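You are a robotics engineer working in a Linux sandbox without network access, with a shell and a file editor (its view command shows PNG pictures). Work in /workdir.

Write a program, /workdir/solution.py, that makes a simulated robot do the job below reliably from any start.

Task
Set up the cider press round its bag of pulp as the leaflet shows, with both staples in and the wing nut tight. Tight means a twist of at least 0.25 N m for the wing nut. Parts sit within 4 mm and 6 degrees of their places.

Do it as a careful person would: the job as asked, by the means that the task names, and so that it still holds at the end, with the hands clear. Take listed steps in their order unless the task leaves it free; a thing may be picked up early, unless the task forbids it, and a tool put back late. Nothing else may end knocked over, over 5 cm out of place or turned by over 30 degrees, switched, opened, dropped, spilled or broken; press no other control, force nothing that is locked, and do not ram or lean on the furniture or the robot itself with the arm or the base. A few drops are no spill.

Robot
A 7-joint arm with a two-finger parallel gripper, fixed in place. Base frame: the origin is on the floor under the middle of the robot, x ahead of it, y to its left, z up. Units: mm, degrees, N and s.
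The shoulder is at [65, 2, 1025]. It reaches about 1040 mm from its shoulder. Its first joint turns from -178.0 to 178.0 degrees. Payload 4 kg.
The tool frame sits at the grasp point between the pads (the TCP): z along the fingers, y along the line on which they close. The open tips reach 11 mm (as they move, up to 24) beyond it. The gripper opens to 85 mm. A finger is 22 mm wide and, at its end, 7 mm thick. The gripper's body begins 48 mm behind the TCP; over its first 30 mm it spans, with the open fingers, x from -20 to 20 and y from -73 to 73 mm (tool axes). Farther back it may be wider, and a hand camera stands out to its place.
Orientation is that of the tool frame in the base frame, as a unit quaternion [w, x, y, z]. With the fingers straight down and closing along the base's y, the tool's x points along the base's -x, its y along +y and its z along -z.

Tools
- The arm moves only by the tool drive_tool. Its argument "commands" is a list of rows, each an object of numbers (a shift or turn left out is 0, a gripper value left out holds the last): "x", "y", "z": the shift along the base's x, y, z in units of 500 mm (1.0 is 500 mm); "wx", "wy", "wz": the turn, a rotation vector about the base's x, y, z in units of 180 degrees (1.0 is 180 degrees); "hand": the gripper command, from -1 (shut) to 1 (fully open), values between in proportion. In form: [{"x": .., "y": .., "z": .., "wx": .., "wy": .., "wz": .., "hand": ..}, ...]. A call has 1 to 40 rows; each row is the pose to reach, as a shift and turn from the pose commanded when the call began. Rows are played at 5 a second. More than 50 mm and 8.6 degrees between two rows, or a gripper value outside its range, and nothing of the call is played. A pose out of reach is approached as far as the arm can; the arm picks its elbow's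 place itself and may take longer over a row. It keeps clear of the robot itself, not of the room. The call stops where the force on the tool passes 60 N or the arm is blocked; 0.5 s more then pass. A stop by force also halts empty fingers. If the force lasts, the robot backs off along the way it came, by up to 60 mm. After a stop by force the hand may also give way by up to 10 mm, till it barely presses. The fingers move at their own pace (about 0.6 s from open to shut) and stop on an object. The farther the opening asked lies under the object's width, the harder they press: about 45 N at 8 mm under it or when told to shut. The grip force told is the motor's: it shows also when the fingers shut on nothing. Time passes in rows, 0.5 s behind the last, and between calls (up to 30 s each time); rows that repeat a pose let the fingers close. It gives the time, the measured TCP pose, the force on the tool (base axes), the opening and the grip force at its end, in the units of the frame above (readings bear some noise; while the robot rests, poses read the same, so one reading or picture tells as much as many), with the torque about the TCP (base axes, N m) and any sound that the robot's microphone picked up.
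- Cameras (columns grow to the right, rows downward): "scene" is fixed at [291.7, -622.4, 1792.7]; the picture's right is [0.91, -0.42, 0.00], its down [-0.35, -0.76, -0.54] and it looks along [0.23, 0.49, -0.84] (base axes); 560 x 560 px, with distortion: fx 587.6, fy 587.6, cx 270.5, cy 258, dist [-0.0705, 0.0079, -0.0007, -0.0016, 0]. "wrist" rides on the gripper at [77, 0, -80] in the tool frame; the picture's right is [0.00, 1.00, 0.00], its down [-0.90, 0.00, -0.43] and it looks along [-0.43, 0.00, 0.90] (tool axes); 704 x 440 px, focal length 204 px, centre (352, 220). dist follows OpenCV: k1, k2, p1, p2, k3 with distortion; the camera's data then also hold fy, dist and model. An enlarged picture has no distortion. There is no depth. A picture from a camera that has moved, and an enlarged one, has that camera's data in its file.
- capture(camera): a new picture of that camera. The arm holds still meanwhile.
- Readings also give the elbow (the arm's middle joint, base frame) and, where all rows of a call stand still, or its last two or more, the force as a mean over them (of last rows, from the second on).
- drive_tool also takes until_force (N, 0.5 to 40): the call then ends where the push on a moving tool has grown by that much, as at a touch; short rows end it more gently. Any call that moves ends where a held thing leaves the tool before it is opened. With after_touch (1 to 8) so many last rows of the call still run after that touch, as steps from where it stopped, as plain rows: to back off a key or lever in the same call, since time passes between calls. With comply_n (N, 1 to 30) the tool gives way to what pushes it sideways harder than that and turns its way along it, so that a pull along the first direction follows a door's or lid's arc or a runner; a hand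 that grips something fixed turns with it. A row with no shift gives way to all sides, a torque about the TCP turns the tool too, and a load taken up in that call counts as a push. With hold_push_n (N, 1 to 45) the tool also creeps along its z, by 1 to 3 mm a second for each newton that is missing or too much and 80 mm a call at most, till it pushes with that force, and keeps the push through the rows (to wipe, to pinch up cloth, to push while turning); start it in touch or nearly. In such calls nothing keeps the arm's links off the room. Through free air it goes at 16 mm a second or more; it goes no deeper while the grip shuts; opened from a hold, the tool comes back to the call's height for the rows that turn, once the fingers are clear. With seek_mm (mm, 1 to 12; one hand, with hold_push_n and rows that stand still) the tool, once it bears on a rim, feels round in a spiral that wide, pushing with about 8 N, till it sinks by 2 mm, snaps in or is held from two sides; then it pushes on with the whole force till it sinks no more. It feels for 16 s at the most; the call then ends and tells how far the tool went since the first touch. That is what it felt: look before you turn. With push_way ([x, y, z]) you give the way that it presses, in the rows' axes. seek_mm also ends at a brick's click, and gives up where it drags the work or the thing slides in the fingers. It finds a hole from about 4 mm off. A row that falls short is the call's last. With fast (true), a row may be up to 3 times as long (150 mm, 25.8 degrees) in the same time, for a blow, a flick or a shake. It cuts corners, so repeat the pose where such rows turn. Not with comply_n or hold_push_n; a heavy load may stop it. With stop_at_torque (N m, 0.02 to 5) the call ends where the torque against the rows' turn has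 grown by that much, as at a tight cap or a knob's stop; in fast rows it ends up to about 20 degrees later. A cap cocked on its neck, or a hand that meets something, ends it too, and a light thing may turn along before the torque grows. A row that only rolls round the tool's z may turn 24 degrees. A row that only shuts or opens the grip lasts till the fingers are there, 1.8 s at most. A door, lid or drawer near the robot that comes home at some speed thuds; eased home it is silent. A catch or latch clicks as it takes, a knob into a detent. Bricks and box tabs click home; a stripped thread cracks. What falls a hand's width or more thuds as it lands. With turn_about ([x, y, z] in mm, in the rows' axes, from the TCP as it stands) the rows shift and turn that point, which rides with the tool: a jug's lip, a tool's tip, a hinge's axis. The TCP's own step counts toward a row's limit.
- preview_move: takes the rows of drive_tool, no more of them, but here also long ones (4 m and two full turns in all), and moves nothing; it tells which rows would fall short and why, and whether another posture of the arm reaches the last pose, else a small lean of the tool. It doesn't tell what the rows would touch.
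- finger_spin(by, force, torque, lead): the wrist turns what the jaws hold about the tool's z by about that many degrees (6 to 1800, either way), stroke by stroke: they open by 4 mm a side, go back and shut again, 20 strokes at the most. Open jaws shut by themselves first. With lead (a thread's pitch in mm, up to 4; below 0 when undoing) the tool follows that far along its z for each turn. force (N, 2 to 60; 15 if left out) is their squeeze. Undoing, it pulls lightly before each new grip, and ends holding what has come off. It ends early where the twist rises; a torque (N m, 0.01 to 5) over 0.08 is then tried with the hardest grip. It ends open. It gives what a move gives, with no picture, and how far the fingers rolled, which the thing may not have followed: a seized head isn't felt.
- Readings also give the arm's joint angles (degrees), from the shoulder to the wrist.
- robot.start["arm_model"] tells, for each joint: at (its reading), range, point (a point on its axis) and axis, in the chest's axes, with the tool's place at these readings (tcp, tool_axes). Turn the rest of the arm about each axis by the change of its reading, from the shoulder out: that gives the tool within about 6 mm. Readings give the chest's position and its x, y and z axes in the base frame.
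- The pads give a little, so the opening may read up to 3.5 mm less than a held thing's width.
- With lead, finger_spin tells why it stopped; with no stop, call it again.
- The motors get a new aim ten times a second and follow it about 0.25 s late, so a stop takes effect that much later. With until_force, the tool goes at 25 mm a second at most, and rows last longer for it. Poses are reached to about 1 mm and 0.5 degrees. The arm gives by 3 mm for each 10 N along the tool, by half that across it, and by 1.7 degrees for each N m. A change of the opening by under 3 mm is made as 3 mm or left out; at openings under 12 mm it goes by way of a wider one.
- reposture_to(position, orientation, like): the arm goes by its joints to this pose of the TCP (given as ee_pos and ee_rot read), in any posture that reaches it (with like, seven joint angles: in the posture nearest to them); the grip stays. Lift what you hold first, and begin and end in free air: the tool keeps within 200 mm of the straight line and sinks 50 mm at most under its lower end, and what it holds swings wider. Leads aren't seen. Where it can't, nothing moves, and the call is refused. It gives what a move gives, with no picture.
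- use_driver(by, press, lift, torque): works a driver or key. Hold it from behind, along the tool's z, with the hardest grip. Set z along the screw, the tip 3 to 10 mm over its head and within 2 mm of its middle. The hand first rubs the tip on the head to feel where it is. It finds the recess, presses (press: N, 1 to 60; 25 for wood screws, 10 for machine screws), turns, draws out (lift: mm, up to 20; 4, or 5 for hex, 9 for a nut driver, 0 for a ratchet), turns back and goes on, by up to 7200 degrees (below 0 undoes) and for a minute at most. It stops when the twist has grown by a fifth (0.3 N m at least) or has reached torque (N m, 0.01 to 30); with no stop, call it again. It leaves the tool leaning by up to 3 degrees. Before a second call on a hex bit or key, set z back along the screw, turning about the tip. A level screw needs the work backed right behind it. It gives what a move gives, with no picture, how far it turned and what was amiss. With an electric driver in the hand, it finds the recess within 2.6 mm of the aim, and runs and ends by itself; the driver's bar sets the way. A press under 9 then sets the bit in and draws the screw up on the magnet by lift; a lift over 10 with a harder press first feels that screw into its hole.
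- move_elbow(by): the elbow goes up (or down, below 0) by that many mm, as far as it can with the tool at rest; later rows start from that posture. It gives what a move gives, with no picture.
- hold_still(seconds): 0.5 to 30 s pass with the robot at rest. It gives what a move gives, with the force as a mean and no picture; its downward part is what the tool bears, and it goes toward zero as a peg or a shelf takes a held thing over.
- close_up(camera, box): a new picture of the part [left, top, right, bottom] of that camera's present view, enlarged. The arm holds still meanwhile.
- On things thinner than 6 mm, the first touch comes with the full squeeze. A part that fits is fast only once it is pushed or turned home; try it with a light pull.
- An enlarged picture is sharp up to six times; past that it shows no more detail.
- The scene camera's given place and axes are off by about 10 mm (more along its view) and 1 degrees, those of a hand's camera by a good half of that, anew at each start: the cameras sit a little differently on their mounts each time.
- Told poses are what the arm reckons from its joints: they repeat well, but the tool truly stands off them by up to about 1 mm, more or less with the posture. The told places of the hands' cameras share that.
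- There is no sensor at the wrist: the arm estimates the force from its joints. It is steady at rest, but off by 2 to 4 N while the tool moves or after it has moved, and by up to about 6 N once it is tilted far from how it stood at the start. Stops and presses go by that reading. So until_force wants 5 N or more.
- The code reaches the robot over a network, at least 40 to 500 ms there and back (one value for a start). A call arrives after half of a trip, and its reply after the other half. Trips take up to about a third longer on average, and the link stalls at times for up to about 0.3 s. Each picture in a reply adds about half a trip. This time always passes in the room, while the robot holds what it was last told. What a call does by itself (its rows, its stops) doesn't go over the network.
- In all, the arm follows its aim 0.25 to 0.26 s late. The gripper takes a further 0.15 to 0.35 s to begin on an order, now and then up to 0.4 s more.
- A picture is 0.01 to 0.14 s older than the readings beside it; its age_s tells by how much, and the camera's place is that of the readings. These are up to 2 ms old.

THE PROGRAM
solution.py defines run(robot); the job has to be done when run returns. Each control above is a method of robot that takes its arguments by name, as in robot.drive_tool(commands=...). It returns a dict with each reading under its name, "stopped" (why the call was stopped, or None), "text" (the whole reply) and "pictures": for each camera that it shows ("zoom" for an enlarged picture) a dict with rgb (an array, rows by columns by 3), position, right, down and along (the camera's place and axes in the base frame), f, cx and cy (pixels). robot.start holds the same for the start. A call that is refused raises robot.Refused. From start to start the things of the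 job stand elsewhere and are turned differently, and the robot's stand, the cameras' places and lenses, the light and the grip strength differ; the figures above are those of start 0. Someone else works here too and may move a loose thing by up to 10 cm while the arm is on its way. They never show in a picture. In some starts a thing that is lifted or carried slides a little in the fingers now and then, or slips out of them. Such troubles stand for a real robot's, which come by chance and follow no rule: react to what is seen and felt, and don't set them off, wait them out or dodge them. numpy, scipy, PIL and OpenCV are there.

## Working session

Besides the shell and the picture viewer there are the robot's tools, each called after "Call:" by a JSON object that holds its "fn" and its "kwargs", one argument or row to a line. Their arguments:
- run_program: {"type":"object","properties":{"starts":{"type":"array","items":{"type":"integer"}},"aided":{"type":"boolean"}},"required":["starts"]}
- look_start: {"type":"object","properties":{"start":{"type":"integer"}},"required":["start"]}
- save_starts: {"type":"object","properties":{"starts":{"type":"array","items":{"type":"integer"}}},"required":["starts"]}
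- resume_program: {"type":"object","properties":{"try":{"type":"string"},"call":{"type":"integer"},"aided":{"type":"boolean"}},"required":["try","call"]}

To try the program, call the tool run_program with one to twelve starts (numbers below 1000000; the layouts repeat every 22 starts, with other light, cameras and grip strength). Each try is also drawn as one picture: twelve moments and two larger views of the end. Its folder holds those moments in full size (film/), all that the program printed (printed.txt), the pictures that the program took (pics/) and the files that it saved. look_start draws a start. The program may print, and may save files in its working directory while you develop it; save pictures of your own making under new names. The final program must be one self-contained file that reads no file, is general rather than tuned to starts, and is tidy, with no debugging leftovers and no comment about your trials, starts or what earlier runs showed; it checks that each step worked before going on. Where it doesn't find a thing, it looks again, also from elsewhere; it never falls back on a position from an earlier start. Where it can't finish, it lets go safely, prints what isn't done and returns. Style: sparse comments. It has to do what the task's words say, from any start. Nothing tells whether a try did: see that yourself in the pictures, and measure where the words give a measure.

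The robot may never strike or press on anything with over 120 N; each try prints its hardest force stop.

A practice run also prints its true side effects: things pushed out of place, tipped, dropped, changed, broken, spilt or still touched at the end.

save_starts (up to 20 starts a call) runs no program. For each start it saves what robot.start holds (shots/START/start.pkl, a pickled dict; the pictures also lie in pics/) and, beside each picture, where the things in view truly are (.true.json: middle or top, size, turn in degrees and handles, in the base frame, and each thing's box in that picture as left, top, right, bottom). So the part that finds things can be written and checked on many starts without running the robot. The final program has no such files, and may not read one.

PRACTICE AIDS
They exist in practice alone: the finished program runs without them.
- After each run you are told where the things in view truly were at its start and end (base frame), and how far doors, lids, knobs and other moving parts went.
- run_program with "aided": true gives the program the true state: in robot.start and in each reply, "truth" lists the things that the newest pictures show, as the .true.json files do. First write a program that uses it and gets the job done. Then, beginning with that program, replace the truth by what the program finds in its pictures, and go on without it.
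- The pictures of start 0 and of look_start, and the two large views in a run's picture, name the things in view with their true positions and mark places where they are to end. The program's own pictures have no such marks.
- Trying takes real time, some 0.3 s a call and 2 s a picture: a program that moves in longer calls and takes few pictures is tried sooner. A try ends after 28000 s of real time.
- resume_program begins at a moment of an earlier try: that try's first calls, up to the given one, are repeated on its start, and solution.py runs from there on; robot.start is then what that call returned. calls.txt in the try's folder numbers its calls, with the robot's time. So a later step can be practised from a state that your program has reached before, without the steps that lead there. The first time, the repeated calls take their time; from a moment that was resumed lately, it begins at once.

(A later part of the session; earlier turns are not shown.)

```bash
cd /workdir; cat src/d_arm.py; cat dev/hook.py dev/nutdrill.py dev/v.sh dev/tr.sh dev/st.py
```

```text
# ---------------------------------------------------------------- the arm

DOWN = np.diag([1.0, -1.0, -1.0])


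class Trouble(Exception):
    """A step did not work."""


class Moved(Trouble):
    """A part is not where it was seen."""


class DeadEnd(Trouble):
    """Trying again would not help."""


class Arm:
    """Moves in polar terms round the shoulder: azimuth, radius, height, two leans and the wrist's twist."""

    def __init__(self, robot):
        self.robot = robot
        start = robot.start
        chest = frame(np.array(start['chest axes']).T, start['chest position'])
        joints = apply(chest, [*start['arm_model']['point'], start['arm_model']['tcp']])
        self.shoulder = np.append(joints[0, :2], joints[1, 2])
        self.upper, self.fore, self.hand = norm(joints[[3, 5, 7]] - joints[[1, 3, 5]], axis=1)
        self.reach = self.upper + self.fore - 7
        self.bias = np.zeros(3)
        self.note(start)

    def note(self, reply):
        self.T = frame(Rotation.from_quat(np.roll(reply['ee_rot'], -1)).as_matrix(), reply['ee_pos'] + self.bias)
        self.gap, self.joints = reply['finger_gap'], np.array(reply['joint angles'])
        self.torque, self.stopped = np.array(reply['torque']), reply['stopped']
        return self.stopped

    def call(self, control, **arguments):
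        try:
            return self.note(getattr(self.robot, control)(**arguments))
        except self.robot.Refused as refusal:
            raise Trouble(f'a move was refused ({refusal})')

    def bearing(self, point):
        x, y = point[:2] - self.shoulder[:2]
        return np.degrees(np.arctan2(y, x)), np.hypot(x, y)

    def polar(self, T):
        azimuth, radius = self.bearing(T[:3, 3])
        R = rotation([0, 0, -azimuth]) @ T[:3, :3]
        lean = unit(np.cross(-UP, R[:, 2])) * angle_between(-UP, R[:, 2])
        return np.array([azimuth, radius, T[2, 3], lean[0], lean[1], yaw_of(rotation(-lean) @ R)])

    def from_polar(self, azimuth, radius, z, sideways=0.0, inward=0.0, twist=0.0):
        R = rotation([sideways, inward, 0]) @ rotation([0, 0, twist]) @ DOWN
        return pose(*self.shoulder[:2], 0, azimuth) @ frame(R, [radius, 0, z])

    def wrist(self, T):
        return T[:3, 3] - self.hand * T[:3, 2]

    def posture(self, T, most_twist=165):
        """Joint angles for this pose with the elbow straight up, or None where it is out of range."""
        azimuth, radius = self.bearing(self.wrist(T))
        height = self.wrist(T)[2] - self.shoulder[2]
        span = np.hypot(radius, height)
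        if not 265 < span < self.reach:
            return None
        bend = np.arccos((span ** 2 - self.upper ** 2 - self.fore ** 2) / (2 * self.upper * self.fore))
        lift = np.arctan2(radius, height) - np.arcsin(self.fore * np.sin(bend) / span)
        bend, lift = np.degrees([bend, lift])
        M = rotation([0, -lift - bend, 0]) @ rotation([0, 0, -azimuth]) @ T[:3, :3] @ np.diag([-1, -1, 1])
        roll = wrap(-np.degrees(np.arctan2(M[1, 2], M[0, 2])), 180) if M[2, 2] < 0.999 else 0.0
        M = rotation([0, 0, roll]) @ M
        pitch, twist = np.degrees([np.arctan2(M[0, 2], M[2, 2]), np.arctan2(-M[1, 0], M[1, 1])])
        if abs(pitch) < 116 and abs(twist) <= most_twist:
            return [azimuth, lift, 0.0, bend, roll, pitch, twist]

    def forearm(self, T):
        """Points along the forearm, with the elbow straight up and sagged to either side."""
        line = self.wrist(T) - self.shoulder
        way, span = unit(line), np.clip(norm(line), 265, self.reach)
        along = (span ** 2 + self.upper ** 2 - self.fore ** 2) / (2 * span)
        above = np.sqrt(self.upper ** 2 - along ** 2) * unit(UP - way[2] * way)
        elbows = [self.shoulder + along * way + rotation(sag * way) @ above for sag in (-40, 0, 40)]
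        return np.linspace(elbows, self.wrist(T), 24).reshape(-1, 3)

    def pulled_in(self, T, limit=np.inf):
        """The nearest pose toward the shoulder that is in reach and within this radius."""
        azimuth, radius = self.bearing(T[:3, 3])
        for step in np.arange(max(0, radius - limit), 400, 4):
            if self.posture(shifted(T, -step * level(azimuth)), 180):
                return shifted(T, -step * level(azimuth))
        return T

    def viewpoint(self, centre, distance, sideways=0.0, inward=0.0, twist=0.0):
        """A pose from which the hand camera sees this point clear of the fingers."""
        R = self.from_polar(self.bearing(centre)[0], 0, 0, sideways, inward, twist)[:3, :3]
        return self.pulled_in(frame(R, centre - R @ (CAMERA[:3, 3] + distance * unit([-0.1, 0, 1]))))

    def leg(self, A, B, step, turn):
        """Poses from A to B, eased at both ends: straight if the way is short, else round the shoulder."""
        a, b = self.polar(A), self.polar(B)
        shift, spin = B[:3, 3] - A[:3, 3], rotvec(B @ inv(A))
        straight = norm(shift[:2]) < 120 and abs(b[5] - a[5]) < 90

        def at(s):
            return shifted(turned(A, s * spin), s * shift) if straight else self.from_polar(*(a + s * (b - a)))

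        rate = max(max(norm(at(s + 0.02)[:3, 3] - at(s)[:3, 3]) / step, norm(rotvec(at(s + 0.02) @ inv(at(s)))) / turn)
                   for s in (0, 0.49, 0.98)) / 0.02
        count = int(np.ceil(rate)) + (2 if rate > 1 else 0) or 1
        pace = np.minimum(np.minimum(np.arange(count), np.arange(count)[::-1]) + 1, 3)
        return [at(s) for s in np.cumsum(pace) / pace.sum()]

    def play(self, poses, gap=None, **options):
        base = self.T
        for k in range(0, len(poses), 40):
            rows = [dict(zip(('x', 'y', 'z', 'wx', 'wy', 'wz'),
                             np.r_[(T[:3, 3] - base[:3, 3]) / 500, rotvec(T @ inv(base)) / 180].tolist()))
                    for T in poses[k:k + 40]]
            if gap is not None:
                rows[0]['hand'] = float(np.clip(gap / 42.5 - 1, -1, 1))
            if self.call('drive_tool', commands=rows, **options):
                break
            base = poses[k + len(rows) - 1]
        return self.stopped

    def move(self, *goals, step=42.0, turn=7.8, **options):
        """Drives through the goals; returns why it stopped early, if it did."""
        poses = [self.T]
        for goal in goals:
            poses += self.leg(poses[-1], goal, step, turn)
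        return self.play(poses[1:] + poses[-1:], **options)

    def go(self, *goals, **options):
        if self.move(*goals, **options):
            raise Trouble(f'the arm was stopped on its way ({self.stopped})')
        if norm(self.T[:3, 3] - goals[-1][:3, 3]) > 12 or norm(rotvec(self.T @ inv(goals[-1]))) > 4:
            raise Trouble('the arm fell short of its goal')

    def fingers(self, gap):
        self.play([self.T] * 4, gap)
        return self.gap

    @property
    def twist(self):
        return self.polar(self.T)[5]

    @property
    def contortion(self):
        """How far the joints have strayed from the posture with the elbow up."""
        joints = self.posture(self.T, 180)
        return 180 if joints is None else abs(self.joints - joints).max()

    def raise_elbow(self):
        if abs(self.joints[2]) > 35:
            with contextlib.suppress(Trouble):
                self.call('move_elbow', by=250)

    def reposture(self, T):
        orientation = np.roll(Rotation.from_matrix(T[:3, :3]).as_quat(), 1).tolist()
        self.call('reposture_to', position=T[:3, 3].tolist(), orientation=orientation,
                  like=[float(q) for q in self.posture(T, 180) or self.joints])

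    def resting_torque(self):
        readings = []
        for _ in range(3):
            self.call('hold_still', seconds=0.5)
            readings.append(self.torque)
        return np.mean(readings, axis=0)

    def look(self, mount, points=None):
        """A view of the hand camera, enlarged to hold these points."""
        if points is None:
            picture = self.robot.capture(camera='wrist')['pictures']['wrist']
        else:
            native = self.robot.start['pictures']['wrist']
            size = np.array(native['rgb'].shape[1::-1])
            q = apply(inv(self.T @ CAMERA @ mount), points)
            uv = np.clip([native['cx'], native['cy']] + native['f'] * q[:, :2] / np.maximum(q[:, 2:], 1), 0, size)
            half = size / 2 * np.clip(((uv.max(0) - uv.min(0)) / size).max(), 0.17, 0.99)
            middle = np.clip((uv.max(0) + uv.min(0)) / 2, half, size - half)
            corners = np.r_[middle - half, middle + half].round().astype(int).tolist()
            picture = self.robot.close_up(camera='wrist', box=corners)['pictures']['zoom']
        view = View(picture, self.gap, mount)
        self.bias += 0.3 * (view.tool - self.T)[:3, 3]
        self.T = view.tool
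        return view
import pickle as _pk, time as _tm, traceback as _tb, sys as _sys
_LINES = []; _print0 = print
def print(*a):
    _LINES.append(' '.join(map(str, a)))
np.set_printoptions(suppress=True, precision=1, linewidth=200)
_LOG = []; _JOB = []; _TRUTH = []
_KN = {'basket half': HALF, 'locking staple': STAPLE, 'half lid': LID, 'notched block': NOTCHED, 'plain block': PLAIN, 'pressure plate': PLATE, 'wing nut': NUT}
def _who():
    return '/'.join(f.name for f in _tb.extract_stack()[:-2] if f.name in Job.__dict__ and f.name not in ('look', '_w'))[-40:]
def _state():
    j = _JOB[0]
    return [(t.kind.name, t.T.copy()) for t in j.others() if t is not None]
class _Robot:
    def __init__(s, r): s._r = r; s.start = r.start; s.Refused = r.Refused; s.n = 0
    def __getattr__(s, name):
        def call(**kw):
            if _LOG and _LOG[-1][3] is None: _LOG[-1][3] = _state(); _LOG[-1][2] = _JOB[0].mount
            rep = getattr(s._r, name)(**kw); s.n += 1
            if rep.get('pictures'):
                pic = dict(list(rep['pictures'].values())[0])
                _LOG.append([pic, _JOB[0].arm.gap, None, None, f'{s.n} {_who()}', rep.get('truth')])
                print(f'#{s.n} pic{len(_LOG) - 1} {_who()}')
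            else:
                extra = {k: v for k, v in kw.items() if k not in ('commands', 'position', 'orientation', 'like')}
                lines = [l for l in rep['text'].split('\n') if not any(l.startswith(k) for k in ('time', 'ee_', 'contact_f', 'torque', 'finger_gap', 'gripper_f', 'joint a', 'elbow', 'chest', 'truth', 'joints allow', 'stopped in'))]
                print(f"#{s.n} t{rep['time']:.0f} {_who()} n{len(kw.get('commands', []))} {extra or ''} p{np.array(rep['ee_pos'])} F{np.array(rep['contact_force'])} M{rep['torque']} gap {rep['finger_gap']} gf {rep['gripper_force']} q{np.array(rep['joint angles']).round().astype(int)} {(rep['stopped'] or '')[:110]} {' '.join(lines)[:300]}")
            return rep
        return call
_fit0 = fit
def fit(thing, views, others=(), freedom=ON_TABLE, axes=np.eye(3)):
    T0 = thing.T; m0 = thing.middle; q = _fit0(thing, views, others, freedom, axes)
    if _sys._getframe(1).f_code.co_name not in ('best', 'face_press', 'find_pads', 'settle'):
        print(f'   fit {thing.kind.name} {q:.2f} moved {(thing.middle - m0) @ axes} {rotvec(thing.T @ inv(T0)) @ axes} at {thing.middle} yaw {yaw_of(thing.T):.1f} tilt {angle_between(thing.T[:3, 2], UP):.1f}')
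    return q
_drift0 = drift
def drift(*a):
    d = _drift0(*a); print('   drift', d); return d
_plan0 = plan
def plan(arm, thing, *a):
    t = _tm.process_time(); r = _plan0(arm, thing, *a)
    print(f'   plan {thing.kind.name} {thing.middle} cost {r[0]:.2f}', r[1] and (r[1].T[:3, 3], r[1].opening, arm.polar(thing.T @ r[1].T), arm.polar(r[2] @ r[1].T)), f'{_tm.process_time() - t:.1f}s'); return r
_best0 = Search.best
def _best(s, kind, *a, **k):
    r = _best0(s, kind, *a, **k); print(f'   search {kind.name} {r[0]:.2f}', r[1] and (r[1].middle, round(yaw_of(r[1].T), 1))); return r
Search.best = _best
_hb0 = Hunt.candidates
def _tru(kind):
    return [(t['centre'], t['yaw'], t.get('tilt')) for t in (_LOG[-1][5] or []) if _KN.get(t['name']) is kind]
def _hb(s, kind, *a):
    t = _tm.process_time(); r = _hb0(s, kind, *a)
    print(f'   hunt {kind.name}', '; '.join(f'{q:.2f} {x.middle.round()} lie {x.lie}' for q, x in sorted(r, key=lambda f: -f[0])[:3]), f'{_tm.process_time() - t:.0f}s', 'TRUE', _tru(kind)); return r
Hunt.candidates = _hb
_init0 = Job.__init__
def _init(s, robot):
    _JOB[:] = [s]; _init0(s, robot)
Job.__init__ = _init
_tinit = Trouble.__init__
def _ti(s, *a):
    print('!! TROUBLE', *a); _tinit(s, *a)
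Trouble.__init__ = _ti
_run0 = run
def run(robot):
    _LOG.clear(); _LINES.clear(); t = _tm.process_time()
    try:
        _run0(_Robot(robot))
    except Exception:
        print('!! CRASH', _tb.format_exc()[-700:])
    finally:
        if _LOG and _LOG[-1][3] is None: _LOG[-1][3] = _state(); _LOG[-1][2] = _JOB[0].mount
        for e in _LOG: e[0]['rgb'] = cv2.imencode('.jpg', e[0]['rgb'], [1, 97])[1]
        _pk.dump(_LOG, open('log.pkl', 'wb'))
        j = _JOB[0]
        print('mount', j.mount[:3, 3], rotvec(j.mount), 'press', j.press and (j.press.T[:3, 3], yaw_of(j.press.T)), 'cpu', round(_tm.process_time() - t))
        open('log.txt', 'w').write('\n'.join(_LINES) + '\n')
        n = 0; out = []
        for l in _LINES:
            if l.startswith('#'): n = l.split()[0]
            if l.startswith(('!!', 'Stopped')) and 'held thing left' not in l and 'INJECT' not in l: out.append(f"{n} {l.replace('!! TROUBLE the ', '')[:(48, 700)['CRASH' in l]]}")
        _print0("; ".join([o for o in out if "CRASH" in o] if "_drill" in globals() else out[:6] + out[6:][-2:]), f'[{len(out)} troubles]')
_move0 = Arm.move; _N = [0]
def _move(a, *goals, **o):
    r = _move0(a, *goals, **o)
    if 'stop_at_torque' in o:
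        _N[0] += 1
        if _N[0] in _WHEN[int(_JOB[0].press.T[0, 3] * 1000) % 3] and not r: raise Trouble('INJECT nut interrupted')
    return r
_WHEN = (1, 7), (4, 12), (2, 10, 13)
Arm.move = _move
_run1 = run
def run(robot):
    _N[0] = 0; _run1(robot)
#!/bin/bash
# v.sh RUN FROM [TO]: short view of a run's prints
f=$(ls -d /workdir/runs/$1*|head -1)/log.txt
awk -v a=${2:-0} -v b=${3:-99999} '/^#/{n=substr($1,2)+0} n>=a&&n<=b' $f | sed -e 's/fit_part.//' -e 's/np.float64//g' -e 's/array//g' -e "s/until_force/uf/" -e 's/ mean force.*//' -e 's/stopped in row/STOP/' -e 's/the force on the tool changed.*/touch/' -e 's/  */ /g' -e 's/\[ /[/g' | cut -c1-${W:-210}
#!/bin/bash
# tr.sh RUN FROM TO: troubles, hunts and plans only
f=$(ls -d /workdir/runs/$1*|head -1)/log.txt
awk -v a=${2:-0} -v b=${3:-99999} '/^#/{n=substr($1,2)+0} n>=a&&n<=b&&/^(!!|===|   hunt)/{print n, $0}' $f | grep -v "held thing left" | sed -e 's/!! TROUBLE the /! /' -e 's/  */ /g' -e 's/\[ /[/g' -e 's/\.0\b//g' -e 's/\. / /g' -e 's/\.\]/]/g' | cut -c1-${W:-200}
from show import *
np.set_printoptions(suppress=True,precision=1,linewidth=160)
class R: pass
def state(run,k):
    L=load(run); s=int(sorted(glob.glob(f'/workdir/runs/{run}*'),key=len)[0].split('start')[1])%22
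    r=R(); r.start=pickle.load(open(f'../shots/{s}/start.pkl','rb')); j=Job(r)
    v,th=entry(L[k]); j.press=th[0]; j.mount=L[k][2]
    j.fixtures=[t for t in th if t.kind in (HOLDER,LEAFLET)]; j.parts=[t for t in th[1:] if t not in j.fixtures]
    for t in j.parts:
        if j.on_press(t): t.place=j.place_of(t)
        for h in j.fixtures:
            if t.kind is STAPLE and h.kind is HOLDER and norm((h.T@STOWED-t.T)[:3,3])<3: t.holder=h
    j.trodden=[t.middle[:2] for t in entry(L[16])[1]+th if t.kind is not LEAFLET]
    return j,L
```

```bash
cd /workdir; cat src/b_parts.py; ls runs | tail -30
```

```text
# ---------------------------------------------------------------- the parts, the press and the hand

TABLE = 740.0
TRAY_FLOOR, BASKET_TOP, BAG_TOP, SPINDLE_TOP = 32.0, 134.0, 122.0, 220.0


def spread(points, count):
    chosen, gaps = [0], np.full(len(points), np.inf)
    while len(chosen) < count:
        gaps = np.minimum(gaps, norm(points - points[chosen[-1]], axis=1))
        chosen.append(int(gaps.argmax()))
    return points[chosen]


class Kind:
    """A sort of thing: its shape, the colours of its solids, its own turn of symmetry, its grips
    (point, closing direction, width, cost) and its places in the frame of the press. It arrives so far
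    aside from the spindle, then nearer, and is lined up at the entry height over its place. Tipped lists the
    other ways it can lie, the easiest to right first; let go with a lean under righting, it falls upright."""

    def __init__(self, name, shape, colours, period=360, grips=(), places=(), entry=15, aside=(0, 0), tipped=(),
                 righting=0):
        self.name, self.shape, self.period, self.places = name, shape, period, places
        self.entry, self.aside, self.righting = entry, aside, righting
        self.rests = [self.grounded(frame(rotation(turn), 0) @ pose(*-shape.middle), 0) for turn in ([0, 0, 0], *tipped)]
        self.grips = [(np.array(at, float), unit(axis), width, cost) for at, axis, width, cost in grips]
        self.spots = {}
        for colour, solids, count in colours:
            skins = [(surface_points([s], 6.0), s.mean((0, 1))) for s in solids]
            self.spots[colour] = spread(np.vstack([p + 3.5 * unit(middle - p) for p, middle in skins]), count)

    def bottom(self, T):
        return apply(T, self.shape.corners)[:, 2].min()

    def grounded(self, T, height):
        return shifted(T, (height - self.bottom(T)) * UP)


def level(angle):
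    return np.append(arc(1, angle)[0], 0)


def make_press():
    guide = box(81.5, 90, -8, 8, TRAY_FLOOR, 41)
    guide[1, [0, 3], 0] = 85
    rim = band(104, 108.6, TRAY_FLOOR, 46, np.arange(0, 361, 10))
    spout = box(-134.5, -108.6, -13.8, 13.8, 26.5, 36.5)
    feet = round_about([box(108, 131.5, -13.6, 13.6, 0, 4.7)], 0, 120, 240)
    bag = [drum(62, TRAY_FLOOR, 40, top=64.5), drum(64.5, 40, 72, top=66), drum(66, 72, 108, top=65),
           drum(65, 108, BAG_TOP, top=60.1)]
    solids = [drum(108.6, 26.5, TRAY_FLOOR, n=36), *rim, spout, *feet, *bag,
              drum(7.8, BAG_TOP, 214, n=24), drum(7.8, 214, SPINDLE_TOP, n=24, top=5.3),
              *round_about([drum(7.25, 4.7, 11.1, x=120, n=6)], 0, 120, 240),
              *round_about([guide], 40, 90, 140, 220, 270, 320),
              *round_about([box(68, 86, -1.1, 1.1, TRAY_FLOOR, 40)], 0, 180)]
    return Kind('press', Shape(solids), [('red', rim, 18), ('red', rim + feet + [spout], 30), ('wood', bag[2:], 10)])


def make_half():
    staves = round_about([box(70.45, 78.95, -9.6, 9.6, 0, 102)], *range(-80, 81, 20))
    hoops = [s for z in (15, 80.3) for s in band(78.95, 81.6, z, z + 13.8, np.linspace(-86, 86, 13))]
    lugs = [box(2.2, 20, side * 78, side * 99, 80.5, 102) for side in (1, -1)]
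    fins = [box(2.7, 7, side * 56.4, side * 70.4, 93.8, 102) for side in (1, -1)]
    holes = [drum(3.8, 101.9, 102, 11, side * 90.1, n=12) for side in (1, -1)]
    grips = [(74.7 * level(a) + 99 * UP, level(a), 11, abs(a) / 15) for a in range(-60, 61, 20)]
    grips += [(74.7 * level(a) + 55 * UP, level(a), 10, 9) for a in (-80, 80)]
    return Kind('basket half', Shape(staves + hoops + lugs + fins, holes, step=4.0),
                [('wood', staves, 36), ('dark', lugs, 6)], 360, grips,
                [pose(z=TRAY_FLOOR, yaw=yaw) for yaw in (90, -90)], aside=(50, 3),
                tipped=[(0, 90, 0), (0, -90, 0), (180, 0, 0)], righting=20)


def make_staple():
    corners = (13, 19, 0), (-13, 19, 90), (-13, 3, 180), (13, 3, 270)
    head = prism(np.vstack([arc(3, a + np.arange(0, 91, 30), x, z) for x, z, a in corners]), -4, 4)[:, :, [0, 2, 1]]
    legs = [drum(3, -29.6, 0.5, x, n=12) for x in (11, -11)]
    grips = [((0, 0, 12), (0, 1, 0), 8, 0), ((0, 0, 15), (1, 0, 0), 32, 4), ((0, 0, -20), (1, 0, 0), 28, 7)]
    grips += [((x, 0, -3.8), (0, 0, 1), 52, 6 + abs(x) / 3) for x in (0, 11, -11)]
    return Kind('staple', Shape([head, *legs], step=1.5), [('steel', [head], 16)], 180, grips,
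                [pose(x, 0, BASKET_TOP, 90) for x in (-90, 90)], entry=38, tipped=[(90, 0, 0)])


def make_lid():
    board = prism(arc(67.6, np.linspace(-82, 82, 17)), 0, 16)
    grips = [((48, 0, 27), level(a), 15, 0) for a in range(0, 180, 15)] + [((38.5, 0, 8), (1, 0, 0), 58, 9)]
    grips += [((x, side * y, 8), (0, 0, 1), 16, 3) for x, y in ((52, 30), (25, 50)) for side in (1, -1)]
    return Kind('half lid', Shape([board, drum(7.5, 16, 34, x=47.8, n=16)]), [('wood', [board], 24)], 360, grips,
                [pose(0, side * 0.6, BAG_TOP, side * 90) for side in (1, -1)], entry=20, aside=(28, 8),
                tipped=[(0, -90, 0), (0, -150, 0)], righting=65)


def make_notched():
    solids = [box(-56, 56, -12, 12, 0, 20)] + [box(a, b, -12, 12, 20, 26) for a, b in ((-56, -37), (-11, 11), (37, 56))]
    grips = [((x, 0, 14), (0, 1, 0), 24, abs(x) / 30) for x in (-44, -30, -24, 0, 24, 30, 44)]
    grips += [((x, 0, 13), (0, 0, 1), 26, 2) for x in (-46, 0, 46)]
    return Kind('notched block', Shape(solids), [('wood', solids[:1], 20)], 180, grips,
                [pose(x, 0, BAG_TOP + 16, 90) for x in (28, -28)], aside=(22, 0),
                tipped=[(0, 90, 0), (180, 0, 0), (90, 0, 0)], righting=10)


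def make_plain():
    solids = [box(-52, 52, -12, 12, 0, 24)]
    grips = [((x, 0, 17), (0, 1, 0), 24, abs(x) / 30) for x in (-42, -33, -24, 0, 24, 33, 42)]
    return Kind('plain block', Shape(solids), [('green', solids, 20)], 180, grips,
                [pose(0, y, BAG_TOP + 36) for y in (24, -24)], aside=(22, 0), tipped=[(0, 90, 0)], righting=30)


def make_plate():
    solids = [drum(34, 0, 6), drum(16.8, 6, 22)]
    grips = [((0, 0, z), level(a), width, cost) for z, width, cost in ((16, 34, 0), (3, 68, 9)) for a in range(0, 180, 15)]
    return Kind('pressure plate', Shape(solids, [drum(8.8, 21.9, 22)], step=2.0), [('dark', solids[:1], 20)], 0, grips,
                [pose(z=BAG_TOP + 60)], entry=50, tipped=[(180, 0, 0)], righting=70)


def make_nut():
    wing = prism([(15, 5), (48.3, 19), (48.3, 30), (40, 36), (15, 22.6)], -4, 4)[:, :, [0, 2, 1]]
    solids = [drum(16, 0, 23.7), *round_about([wing], 0, 180)]
    grips = [((0, 0, 14), level(90 + a), 32, (a / 14) ** 2) for a in (0, 20, -20, 35, -35)]
    grips += [((side * 34, 0, 22.8), (-side * 0.43, 0, 0.9), 18, 3) for side in (1, -1)]
    return Kind('wing nut', Shape(solids, [drum(8.2, 23.6, 23.7)], step=2.0), [('red', solids, 20)], 180, grips,
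                [pose(z=BAG_TOP + 82)], entry=28, tipped=[(89, 11, -11), (89, -11, 11)], righting=30)


def make_holder():
    block = box(-23.8, 23.8, -12, 12, 0, 36)
    return Kind('staple holder', Shape([block], step=2.0), [('brown', [box(-23.8, 23.8, -12, 12, 0, 24)], 16)], 180)


def make_leaflet():
    sheet, foot = (apply(turned(np.eye(4), [0, 30, 0]), box(0, 1, -214, 214, 1, top)) for top in (305, 40))
    return Kind('leaflet', Shape([sheet], step=6.0), [('white', [foot], 50)])


PRESS, HOLDER, LEAFLET = make_press(), make_holder(), make_leaflet()
HALF, STAPLE, LID, NOTCHED = make_half(), make_staple(), make_lid(), make_notched()
PLAIN, PLATE, NUT = make_plain(), make_plate(), make_nut()
CAMERA = frame(np.array([[0, 1, 0], [-0.9026, 0, -0.4305], [-0.4305, 0, 0.9026]]).T, [77, 0, -80.4])


def fingertip(gap):
    """How far the finger ends reach past the TCP at this opening."""
    return np.sqrt(57.15 ** 2 - (gap / 2 - 5.5) ** 2) - 32.3


@functools.lru_cache(maxsize=None)
def pad_shape(gap):
    y, z = gap / 2 + 0.3, fingertip(gap)
    outline = [(-11, z - 37.5), (11, z - 37.5), (11, z - 4), (10, z - 1.3), (7, z), (-7, z), (-10, z - 1.3), (-11, z - 4)]
    return Shape(round_about([prism(outline, y, y + 6.6)[:, :, [0, 2, 1]]], 0, 180), step=1.5)


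@functools.lru_cache(maxsize=None)
def hand_shape(gap, wrist=True):
    def link(outline, half_width):
        return prism(cv2.convexHull(np.float32(outline))[:, 0], -half_width, half_width)[:, :, [2, 0, 1]]

    def pivots(*places):
        return np.vstack([arc(6, np.arange(0, 360, 60), *p) for p in places])

    y, z = gap / 2, fingertip(gap)
    finger = [box(-11, 11, y, y + 7.5, z - 38, z),
              link([(y + 7, z - 5), (y + 14, z - 9), (y + 14, z - 50), (y + 7, z - 50)], 7),
              link(pivots((y + 7.5, z - 44.5), (y + 25.5, z - 51), (62, -87), (30, -84)), 13.5),
              link(pivots((y + 2, z - 55), (13, -77)), 19.5)]
    palm = [box(-20, 20, -30, 30, -80, -52), drum(39, -145, -72, n=12)]
    behind = [drum(47, -300, -145, n=12), box(55, 100, -22, 22, -118, -72), box(40, 100, -46, 46, -190, -148),
              box(-68, -35, -22, 22, -130, -78)]
    return Shape(round_about(finger, 0, 180) + palm + (behind if wrist else []))


class Thing:
    def __init__(self, kind, T, holder=None):
        self.kind, self.T, self.holder, self.place = kind, T, holder, None

    def bounds(self, margin):
        low, high = self.kind.shape.corners.min(0) - margin, self.kind.shape.corners.max(0) + margin
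        return apply(self.T, list(itertools.product(*zip(low, high))))

    @property
    def middle(self):
        return apply(self.T, self.kind.shape.middle)

    @property
    def lie(self):
        """Which of its kind's rests the thing is nearest to; 0 is upright."""
        return int(np.argmax(self.rest_axes()[..., 2].max(1)))

    def rest_axes(self):
        """For each rest, and its twin by symmetry, the direction in the room that would point up."""
        twin = [-1, -1, 1] if self.kind.period == 180 else 1
        return np.array([[rest[2, :3], rest[2, :3] * twin] for rest in self.kind.rests]) @ self.T[:3, :3].T

    def laid_flat(self, height):
        """The nearest pose in which the thing rests on a level top."""
        up = max(self.rest_axes()[self.lie], key=lambda axis: axis[2])
        return self.kind.grounded(turned(self.T, angle_between(up, UP) * unit(np.cross(up, UP)), self.middle), height)
026_start66
026_start80
027_start110
027_start111
027_start112
027_start113
027_start114
027_start115
027_start116
027_start117
027_start118
027_start119
027_start120
028_start121
028_start122
028_start123
028_start124
028_start125
028_start126
028_start127
028_start128
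028_start129
028_start130
028_start131
029_start122
030_start122
031_start113
031_start122
031_start126
031_start128
```

```bash
cd /workdir/dev; ./tr.sh 031_start122; echo; W=260 ./v.sh 031_start122 20 125 | grep -v "^   search\|^   drift" | cut -c1-260 | head -130
```

```text
36 ! basket half left the fingers
44 hunt basket half 0.59 [707 -361 777] lie 1; 0.56 [707 -361 777] lie 1; 0.18 [682 -343 800] lie 3 23s TRUE [([693, -359, 781], 176, 90), ([801, 118, 791], 12, 0)]
70 ! basket half is not where it was
78 hunt basket half 0.54 [707 -361 777] lie 1; 0.53 [707 -361 777] lie 1; 0.17 [706 -361 782] lie 1 24s TRUE [([693, -359, 781], 176, 90), ([616, -9, 823], 90, 0)]
78 hunt basket half 0.50 [694 -359 784] lie 1; 0.37 [694 -367 784] lie 1; 0.37 [720 -362 779] lie 1 76s TRUE [([693, -359, 781], 176, 90), ([616, -9, 823], 90, 0)]
98 ! basket half is not where it was
106 hunt basket half 0.53 [707 -361 777] lie 1; 0.53 [707 -361 777] lie 1; 0.17 [705 -361 801] lie 2 24s TRUE [([693, -359, 781], 176, 90), ([616, -9, 823], 90, 0)]
106 hunt basket half 0.53 [695 -359 783] lie 1; 0.48 [695 -359 783] lie 1; 0.29 [719 -361 778] lie 1 78s TRUE [([693, -359, 781], 176, 90), ([616, -9, 823], 90, 0)]
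143 ! basket half met something on its way down
147 ! basket half met something on its way down
164 ! basket half met something on its way down
168 ! basket half met something on its way down
171 ! basket half is not seen in the fingers
185 ! basket half met something on its way down
189 ! basket half met something on its way down
207 ! basket half met something on its way down
211 ! basket half met something on its way down
228 ! basket half met something on its way down
232 ! basket half met something on its way down
249 ! basket half met something on its way down

#20 pic10 survey/look_down
#21 t46 survey/look_down/travel/go/go n11 p[657.1 72.3 1051.9] F[1.2 -1.3 0.4] M[0.39, -0.02, 0.04] gap 85.2 gf 0.0 q[11 24 6 80 -4 52 3] 
#22 pic11 survey/look_down
#23 t49 survey/look_down/travel/go/go n12 p[564.9 326.7 1051.4] F[0.3 0.9 0.2] M[-0.04, -0.24, -0.27] gap 85.2 gf 0.2 q[31 24 -3 79 2 53 -1] 
#24 pic12 survey/look_down
 search basket half 0.59 (([717.3, -269.8, 790.1]), (-107.9))
 search basket half 0.64 (([803.1, 117.6, 790.1]), (12.2))
 search leaflet 0.59 (([982. , 64.9, 871.4]), (2.6))
 search half lid 0.71 (([759.3, -138.6, 756.2]), (105.5))
 search half lid 0.72 (([504. , -384.3, 756.1]), (89.0))
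 search notched block 0.69 (([523.6, 241.8, 752.1]), (85.7))
 search notched block 0.74 (([522.1, 391.8, 752.1]), (-2.0))
 search plain block 0.67 (([634.5, 94.3, 751.2]), (2.7))
 search plain block 0.60 (([612.3, 177.8, 751.1]), (63.5))
 search pressure plate 0.72 (([640.4, -417.7, 750.1]), (-5.2))
 search wing nut 0.68 (([537.8, -574.8, 757.1]), (130.2))
#25 t66 olders/look_round/look_down/travel/go/go n12 p[429. 109.6 1051.4] F[2.6 0.3 0.9] M[0.1, 0.27, -0.16] gap 85.2 gf 0.1 q[19 7 3 99 0 68 1] 
#26 pic13 find_holders/look_round/look_down
 search staple holder 0.85 (([497.3, 129.6, 757.4]), (90.0))
#27 t70 olders/look_round/look_down/travel/go/go n13 p[434.6 -197.4 1050.3] F[1.6 0.2 -0.3] M[-0.04, 0.13, 0.1] gap 85.2 gf 0.0 q[-7 12 26 93 -6 70 7] 
#28 pic14 find_holders/look_round/look_down
 search staple holder 0.82 (([497.4, -229.8, 757. ]), (89.9))
 plan basket half [717.3 -269.8 790.1] cost 2.82 (([74.7, -2.4, 117.3]), 29, ([-25. , 711.4, 856.4, 1. , -7.9, 7.1]), ([-12.8, 567.1, 888.3, 1.8, -7.8, 12.7])) 0.1s
 plan basket half [803.1 117.6 790.1] cost 8.29 (([33.2, 67.1, 117.7]), 29, ([14.1, 742.9, 856.9, -8.4, -13.6, -31.9]), ([-2. , 488.8, 888.9, 14.2, -7.5, 61.9])) 0.2s
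#29 t74 work/advance/take/travel/go/go n14 p[691.4 -295.8 950.2] F[0. 0.1 0.8] M[0.2, -0.12, -0.09] gap 28.8 gf 0.1 q[-20 54 20 40 -18 80 14] 
#30 pic15 work/advance/take/grasp
 fit basket half 0.70 moved [0. 0.1 -0. ] [0. 0. 0.1] at [717.3 -269.8 790.1] yaw -107.7 tilt 0.0
#31 t76 work/advance/take/grasp/go/go n2 p[694.7 -297. 926. ] F[1. 0.3 0.2] M[-0.02, 0.07, -0.18] gap 28.8 gf 0.1 q[-19 55 20 42 -18 77 15] 
#32 t80 work/advance/take/grasp/ease n15 {'uf': 10} p[704. -300.2 856.1] F[1.8 1.2 0.2] M[-0.29, 0.16, -0.09] gap 28.8 gf 0.2 q[-19 60 20 45 -20 70 17] 
#33 pic16 work/advance/take/grasp
 fit basket half 0.78 moved [0. -0.2 0. ] [0. 0. -0.] at [717.3 -270. 790.2] yaw -107.8 tilt 0.0
#34 t82 work/advance/take/grasp n4 p[703.8 -300.2 856.2] F[0.7 1.7 0.3] M[-0.26, 0.09, -0.07] gap 8.8 gf 30.1 q[-19 60 20 45 -20 70 17] 
#35 t84 work/advance/take/go/go n7 p[704.6 -300. 906.2] F[0.7 0.1 -2.5] M[-0.08, 0.01, -0.42] gap 8.8 gf 29.9 q[-20 58 21 39 -20 77 15] 
#36 t85 k/advance/set_in_place/bring/carry/go/go n13 p[703.9 -299.8 975.7] F[0.7 -0.3 0.3] M[0.06, -0.02, -0.23] gap 0.0 gf 24.0 q[-21 58 20 27 -19 89 13] STOP 5: the held thing left the tool; the commanded pose is now the measured one 
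!! TROUBLE the arm was stopped on its way (STOP 5: the held thing left the tool; the commanded pose is now the measured one)
!! TROUBLE the basket half left the fingers
#37 t87 work/back_off n4 p[704. -299.8 975.6] F[0.6 0.1 0.3] M[-0.01, -0.02, -0.26] gap 28.8 gf 0.0 q[-21 58 20 27 -19 89 13] 
#38 t90 work/back_off n10 p[684.1 -291.7 1045.2] F[1.5 0.4 0.1] M[0.05, 0.11, 0.05] gap 28.8 gf 0.0 q[-22 55 20 20 -19 98 12] 
#39 t92 t/hunt/look_round/look_down/travel/go/go n8 p[583.2 -214.6 1024.2] F[1.5 0.5 1.3] M[0.09, 0.07, -0.25] gap 28.8 gf 0.0 q[-7 23 22 86 -13 53 10] 
#40 pic17 ance/find_lost/hunt/look_round/look_down
#41 t96 t/hunt/look_round/look_down/travel/go/go n13 p[552.3 -348.5 1002.2] F[1.5 0.3 0.1] M[0.13, 0.06, -0.02] gap 28.8 gf 0.0 q[-50 35 -3 73 -28 65 96] 
#42 pic18 ance/find_lost/hunt/look_round/look_down
#43 t101 t/hunt/look_round/look_down/travel/go/go n21 p[655.8 -98.2 1002. ] F[2.1 0.9 1.3] M[-0.09, 0.23, -0.11] gap 28.8 gf 0.0 q[28 40 47 74 -4 61 -74] 
#44 pic19 ance/find_lost/hunt/look_round/look_down
 fit half lid 0.68 moved [0.3 0.1 0. ] [0. -0. 0.2] at [759.6 -138.5 756.2] yaw 105.7 tilt 0.0
 fit half lid 0.55 moved [-0.1 -0.9 0. ] [-0. 0. 0.1] at [503.9 -385.2 756.1] yaw 89.1 tilt 0.0
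 fit pressure plate 0.41 moved [-0.9 -2.6 -0. ] [-0. -0. 1.9] at [639.5 -420.3 750.1] yaw -3.3 tilt 0.0
 search pressure plate 0.26 (([639.6, -420.4, 750.1]), (1.3))
 search basket half 0.18 (([692.6, -348.2, 790.1]), (111.0))
 hunt basket half 0.59 [707. -361. 777.] lie 1; 0.56 [707. -361. 777.] lie 1; 0.18 [682. -343. 800.] lie 3 23s TRUE [([693.0, -359.0, 781.0], 176.0, 90), ([801.0, 118.0, 791.0], 12.0, 0)]
#45 t127 /hunt/look_round/look_down/travel/unwind n0 {'by': 250} p[655.5 -98.5 1002.2] F[2.4 -0.2 1.9] M[0.14, 0.18, -0.18] gap 28.8 gf 0.0 q[11 35 12 73 22 64 -92] out of reach, approached as far as the arm can: row 1
#46 t130 t/hunt/look_round/look_down/travel/go/go n12 p[570.3 -284.4 1056.3] F[0.3 0.5 0.4] M[0.04, -0.11, -0.04] gap 28.8 gf 0.1 q[-50 26 -33 80 19 57 -14] 
#47 pic20 ance/find_lost/hunt/look_round/look_down
#48 t134 t/hunt/look_round/look_down/travel/go/go n13 p[523.4 -412.1 1034.1] F[2.1 1. 1.6] M[0.1, 0.34, -0.16] gap 28.8 gf 0.0 q[-81 46 -58 67 16 64 66] 
#49 pic21 ance/find_lost/hunt/look_round/look_down
#50 t136 /hunt/look_round/look_down/travel/unwind n0 {'by': 250} p[523.7 -412.3 1034.2] F[0.8 0. 0.9] M[0.12, 0.06, -0.09] gap 28.8 gf 0.0 q[-65 36 -18 68 -18 65 88] out of reach, approached as far as the arm can: row 1
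#51 t141 t/hunt/look_round/look_down/travel/go/go n21 p[654.8 -177.7 1034.7] F[0. -2.1 1.2] M[0.35, -0.11, 0.17] gap 28.8 gf 0.0 q[14 36 32 69 8 63 -81] 
#52 pic22 ance/find_lost/hunt/look_round/look_down
 fit basket half 0.53 moved [-0.8 0.7 -0. ] [0. 0. -0.] at [706.2 -359.8 778.8] yaw 162.1 tilt 90.0
 fit basket half 0.59 moved [-0.2 0.1 0.4] [0.1 0. 0.1] at [706.9 -360.4 777.6] yaw 120.0 tilt 90.7
 plan basket half [803.1 117.6 790.1] cost 8.29 (([33.2, 67.1, 117.7]), 29, ([14.1, 742.9, 856.9, -8.4, -13.6, -31.9]), ([-2. , 488.8, 888.9, 14.2, -7.5, 61.9])) 0.2s
 plan basket half [706.2 -359.8 778.8] cost 15.31 (([-5.4, -76.8, 62.1]), 28, ([-32.7, 676.2, 826.1, 25.7, 3.4, -59.1]), ([30.1, 563.1, 801.2, -59.9, -27.8, -65.1])) 0.4s
#53 t146 work/advance/take/travel/go/go n18 p[755.2 190.2 947. ] F[0.8 -0.6 1.6] M[0.05, -0.02, 0.04] gap 28.8 gf 0.1 q[21 54 7 42 4 72 -36] 
#54 pic23 work/advance/take/grasp
 fit basket half 0.83 moved [-0. -0.1 -0. ] [-0. 0. -0.] at [803.1 117.5 790.1] yaw 12.2 tilt 0.0
#55 t148 work/advance/take/grasp/go/go n2 p[760.7 187. 923.8] F[0. 0.5 2. ] M[0.05, -0.06, 0.0] gap 28.8 gf 0.2 q[21 55 7 43 4 69 -36] 
#56 t152 work/advance/take/grasp/ease n15 {'uf': 10} p[780. 181.6 856.8] F[1.2 0.5 0.9] M[0.19, 0.14, 0.01] gap 28.8 gf 0.1 q[20 60 7 44 4 63 -37] 
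#57 pic24 work/advance/take/grasp
 fit basket half 0.82 moved [0.1 -0.4 0. ] [-0. 0. -0.1] at [803.2 117.1 790.1] yaw 12.1 tilt 0.0
#58 t154 work/advance/take/grasp n4 p[779.9 181.6 857.2] F[0.8 0.2 1.1] M[0.17, 0.11, -0.01] gap 8.8 gf 29.6 q[20 60 7 44 4 63 -37] 
#59 t156 work/advance/take/go/go n7 p[779.2 181.9 906.6] F[1.3 -0.2 -1.7] M[0.0, 0.12, -0.11] gap 8.8 gf 30.1 q[20 58 7 39 3 70 -36] 
#60 t160 k/advance/set_in_place/bring/carry/go/go n18 p[547.3 33.3 978.2] F[1.6 0.4 -1.1] M[-0.14, 0.38, -0.02] gap 8.8 gf 29.7 q[-21 25 -23 93 -6 56 64] 
#61 pic25 /advance/set_in_place/bring/inspect_hold
 fit basket half 0.77 moved [-0.7 -0.4 1. ] [0.2 -0.2 0.1] at [615.4 41.2 910.3] yaw 90.2 tilt 0.1
 fit basket half 0.76 moved [-0.5 -0.5 0.3] [0.2 -0.2 0. ] at [615.3 41.2 911. ] yaw 90.2 tilt 0.1
#62 t167 work/advance/set_in_place/bring/ease n22 {'uf': 8} p[548. -14. 904.8] F[1.1 -0.4 -0.7] M[0.02, 0.27, -0.27] gap 8.8 gf 29.5 q[-26 31 -22 98 -6 46 71] 
#63 pic26 /advance/set_in_place/bring/inspect_hold
 fit basket half 0.64 moved [-0. -0.2 0.4] [0.3 0.1 0.1] at [615.7 -5.7 837. ] yaw 89.6 tilt 0.6
 fit basket half 0.64 moved [-0.2 -0.2 0.2] [0.3 -0. 0.1] at [615.7 -5.9 837.2] yaw 89.7 tilt 0.5
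 drift [0. -0.3 0.4]
#64 t171 work/advance/set_in_place/lower/ease n16 {'uf': 7} p[548.1 -16.4 889.6] F[1. -0.8 -0.9] M[0.05, -0.03, -0.01] gap 8.8 gf 29.3 q[-26 32 -22 100 -5 43 72] STOP 16: touch
#65 t173 work/advance/set_in_place/release n4 p[548.2 -16.4 889.6] F[-0.9 0.9 0.7] M[-0.2, -0.45, -0.04] gap 18.5 gf 0.0 q[-26 32 -22 100 -5 43 72] 
#66 t175 work/advance/set_in_place/release/go/go n7 p[548. -16.6 914.7] F[2. -0.8 0.4] M[0.23, 0.22, -0.22] gap 18.5 gf 0.1 q[-27 30 -22 98 -6 47 71] 
#67 t176 work/advance/set_in_place/release/go/go n5 p[548.8 -16.1 974.2] F[1.8 -1.3 0.9] M[0.31, 0.29, -0.06] gap 18.5 gf 0.0 q[-27 26 -23 92 -6 57 70] 
#68 pic27 work/advance/set_in_place
 drift [-0.1 -0.2 0.1]
 fit basket half 0.64 moved [0.8 0.5 -0.1] [0.6 0.1 -0.3] at [616.3 -8.4 822.2] yaw 89.7 tilt 0.7
 plan basket half [706.2 -359.8 778.8] cost 15.31 (([-5.4, -76.8, 62.1]), 28, ([-32.7, 676.2, 826.1, 25.7, 3.4, -59.1]), ([30.1, 563.1, 801.2, -59.9, -27.8, -65.1])) 0.5s
#69 t184 work/advance/take/travel/go/go n29 p[600.2 -395.6 911.2] F[0.3 -0.3 -0.4] M[0.15, -0.11, -0.21] gap 27.5 gf 0.1 q[-46 69 8 17 -32 103 -47] 
#70 pic28 work/advance/take/grasp
 fit basket half 0.46 moved [0.3 -0.9 -0. ] [-0. 0. 0.] at [706.5 -360.7 778.8] yaw 169.8 tilt 90.0
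!! TROUBLE the basket half is not where it was
#71 t185 work/back_off n4 p[600.3 -395.7 911.5] F[0.4 -0.2 -0.2] M[0.15, -0.08, -0.21] gap 27.5 gf 0.1 q[-46 69 8 17 -32 103 -47] 
#72 t188 work/back_off n10 p[562.7 -403.2 975. ] F[0.8 0. 1.1] M[-0.04, -0.31, -0.29] gap 27.5 gf 0.0 q[-48 63 8 19 -31 108 -46] 
#73 t192 t/hunt/look_round/look_down/travel/go/go n18 p[569.8 -284.2 1018.1] F[1.1 -0.5 1.5] M[0.24, 0.21, -0.04] gap 27.5 gf 0.0 q[-26 24 6 86 -3 48 3] 
#74 pic29 ance/find_lost/hunt/look_round/look_down
#75 t195 t/hunt/look_round/look_down/travel/go/go n13 p[523.1 -412.1 996.4] F[2. -0.4 2. ] M[0.1, 0.23, 0.01] gap 27.5 gf 0.0 q[-66 38 -20 72 -17 59 89] 
#76 pic30 ance/find_lost/hunt/look_round/look_down
#77 t200 t/hunt/look_round/look_down/travel/go/go n21 p[654.3 -176.7 997.5] F[1.7 -1.1 2. ] M[0.29, 0.16, -0.07] gap 27.5 gf 0.1 q[15 38 34 74 7 58 -82] 
#78 pic31 ance/find_lost/hunt/look_round/look_down
 fit half lid 0.57 moved [-0.1 0. 0. ] [0. 0. -0.] at [759.4 -138.4 756.2] yaw 105.7 tilt 0.0
 fit half lid 0.57 moved [-0. -0.3 0. ] [-0. -0. -0.] at [503.8 -385.5 756.1] yaw 89.0 tilt 0.0
 search pressure plate 0.37 (([639.5, -420.4, 750.1]), (-0.7))
 search basket half 0.15 (([693.7, -347.7, 790.1]), (106.1))
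 hunt basket half 0.54 [707. -361. 777.] lie 1; 0.53 [707. -361. 777.] lie 1; 0.17 [706. -361. 782.] lie 1 24s TRUE [([693.0, -359.0, 781.0], 176.0, 90), ([616.0, -9.0, 823.0], 90.0, 0)]
 hunt basket half 0.50 [694. -359. 784.] lie 1; 0.37 [694. -367. 784.] lie 1; 0.37 [720. -362. 779.] lie 1 76s TRUE [([693.0, -359.0, 781.0], 176.0, 90), ([616.0, -9.0, 823.0], 90.0, 0)]
#79 t234 t/hunt/look_round/look_down/travel/go/go n13 p[569.7 -284.6 1055.8] F[1.6 1.1 0.9] M[0.06, 0.11, -0.08] gap 27.5 gf 0.0 q[-24 22 9 81 -5 55 4] 
#80 pic32 ance/find_lost/hunt/look_round/look_down
#81 t237 t/hunt/look_round/look_down/travel/go/go n13 p[523.1 -413.4 1034.3] F[0.7 -0.2 0.9] M[0.15, -0.04, -0.08] gap 27.5 gf 0.0 q[-64 36 -17 68 -19 65 89] 
#82 pic33 ance/find_lost/hunt/look_round/look_down
#83 t242 t/hunt/look_round/look_down/travel/go/go n21 p[655.5 -177.7 1034.3] F[2. -1.6 0.1] M[0.38, -0.01, -0.02] gap 27.5 gf 0.1 q[14 37 33 69 7 64 -80] 
#84 pic34 ance/find_lost/hunt/look_round/look_down
 fit basket half 0.52 moved [-0.3 0.3 -0. ] [0. 0. -0.1] at [706.5 -360.4 778.8] yaw 167.1 tilt 90.0
 fit basket half 0.57 moved [0.1 0.1 0.2] [0. -0. 0.] at [706.9 -360.6 777.5] yaw 109.8 tilt 89.4
#85 t246 t/hunt/look_round/look_down/travel/go/go n13 p[562.3 -284.2 1066.1] F[1.6 -0.7 0.5] M[0.14, 0.14, -0.12] gap 27.5 gf 0.1 q[-23 22 10 80 -6 58 4] 
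#86 pic35 ance/find_lost/hunt/look_round/look_down
#87 t249 t/hunt/look_round/look_down/travel/go/go n13 p[513.5 -413.1 1043.2] F[0.6 0.1 -0.5] M[0.16, -0.06, -0.05] gap 27.5 gf 0.1 q[-63 35 -15 67 -20 67 88] 
#88 pic36 ance/find_lost/hunt/look_round/look_down
#89 t254 t/hunt/look_round/look_down/travel/go/go n21 p[647.7 -177.7 1042.3] F[1.3 0. 0.5] M[-0.17, 0.02, 0.08] gap 27.5 gf 0.1 q[14 36 33 68 8 66 -80] 
#90 pic37 ance/find_lost/hunt/look_round/look_down
 fit basket half 0.23 moved [-8. 1.2 -0. ] [-0. 0. 0.] at [686.4 -358.1 778.8] yaw -168.0 tilt 90.0
 fit basket half 0.52 moved [0.1 0.2 -0.1] [0. -0.1 0. ] at [694.5 -359.1 783.6] yaw 176.1 tilt 90.0
#91 t258 t/hunt/look_round/look_down/travel/go/go n13 p[578.5 -284.3 1056.8] F[0.3 0.4 1.6] M[0.03, -0.05, -0.14] gap 27.5 gf 0.0 q[-23 23 9 81 -5 54 4] 
#92 pic38 ance/find_lost/hunt/look_round/look_down
#93 t261 t/hunt/look_round/look_down/travel/go/go n13 p[533.1 -412.7 1034.5] F[1.1 0.4 -0.1] M[0.25, 0.17, -0.02] gap 27.5 gf 0.1 q[-64 36 -19 67 -18 64 88] 
#94 pic39 ance/find_lost/hunt/look_round/look_down
#95 t266 t/hunt/look_round/look_down/travel/go/go n21 p[662. -176.5 1034.3] F[2.3 0.4 1.4] M[0.04, 0.22, 0.02] gap 27.5 gf 0.1 q[14 37 33 69 8 63 -81] 
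#96 pic40 ance/find_lost/hunt/look_round/look_down
 fit basket half 0.28 moved [-8.4 1.2 -0. ] [0. -0. -0.1] at [711.5 -360.4 778.8] yaw 9.6 tilt 90.0
 fit basket half 0.46 moved [0.3 0.4 0.2] [-0.1 0.7 -0.1] at [720.2 -361.2 779.6] yaw -2.6 tilt 89.5
```

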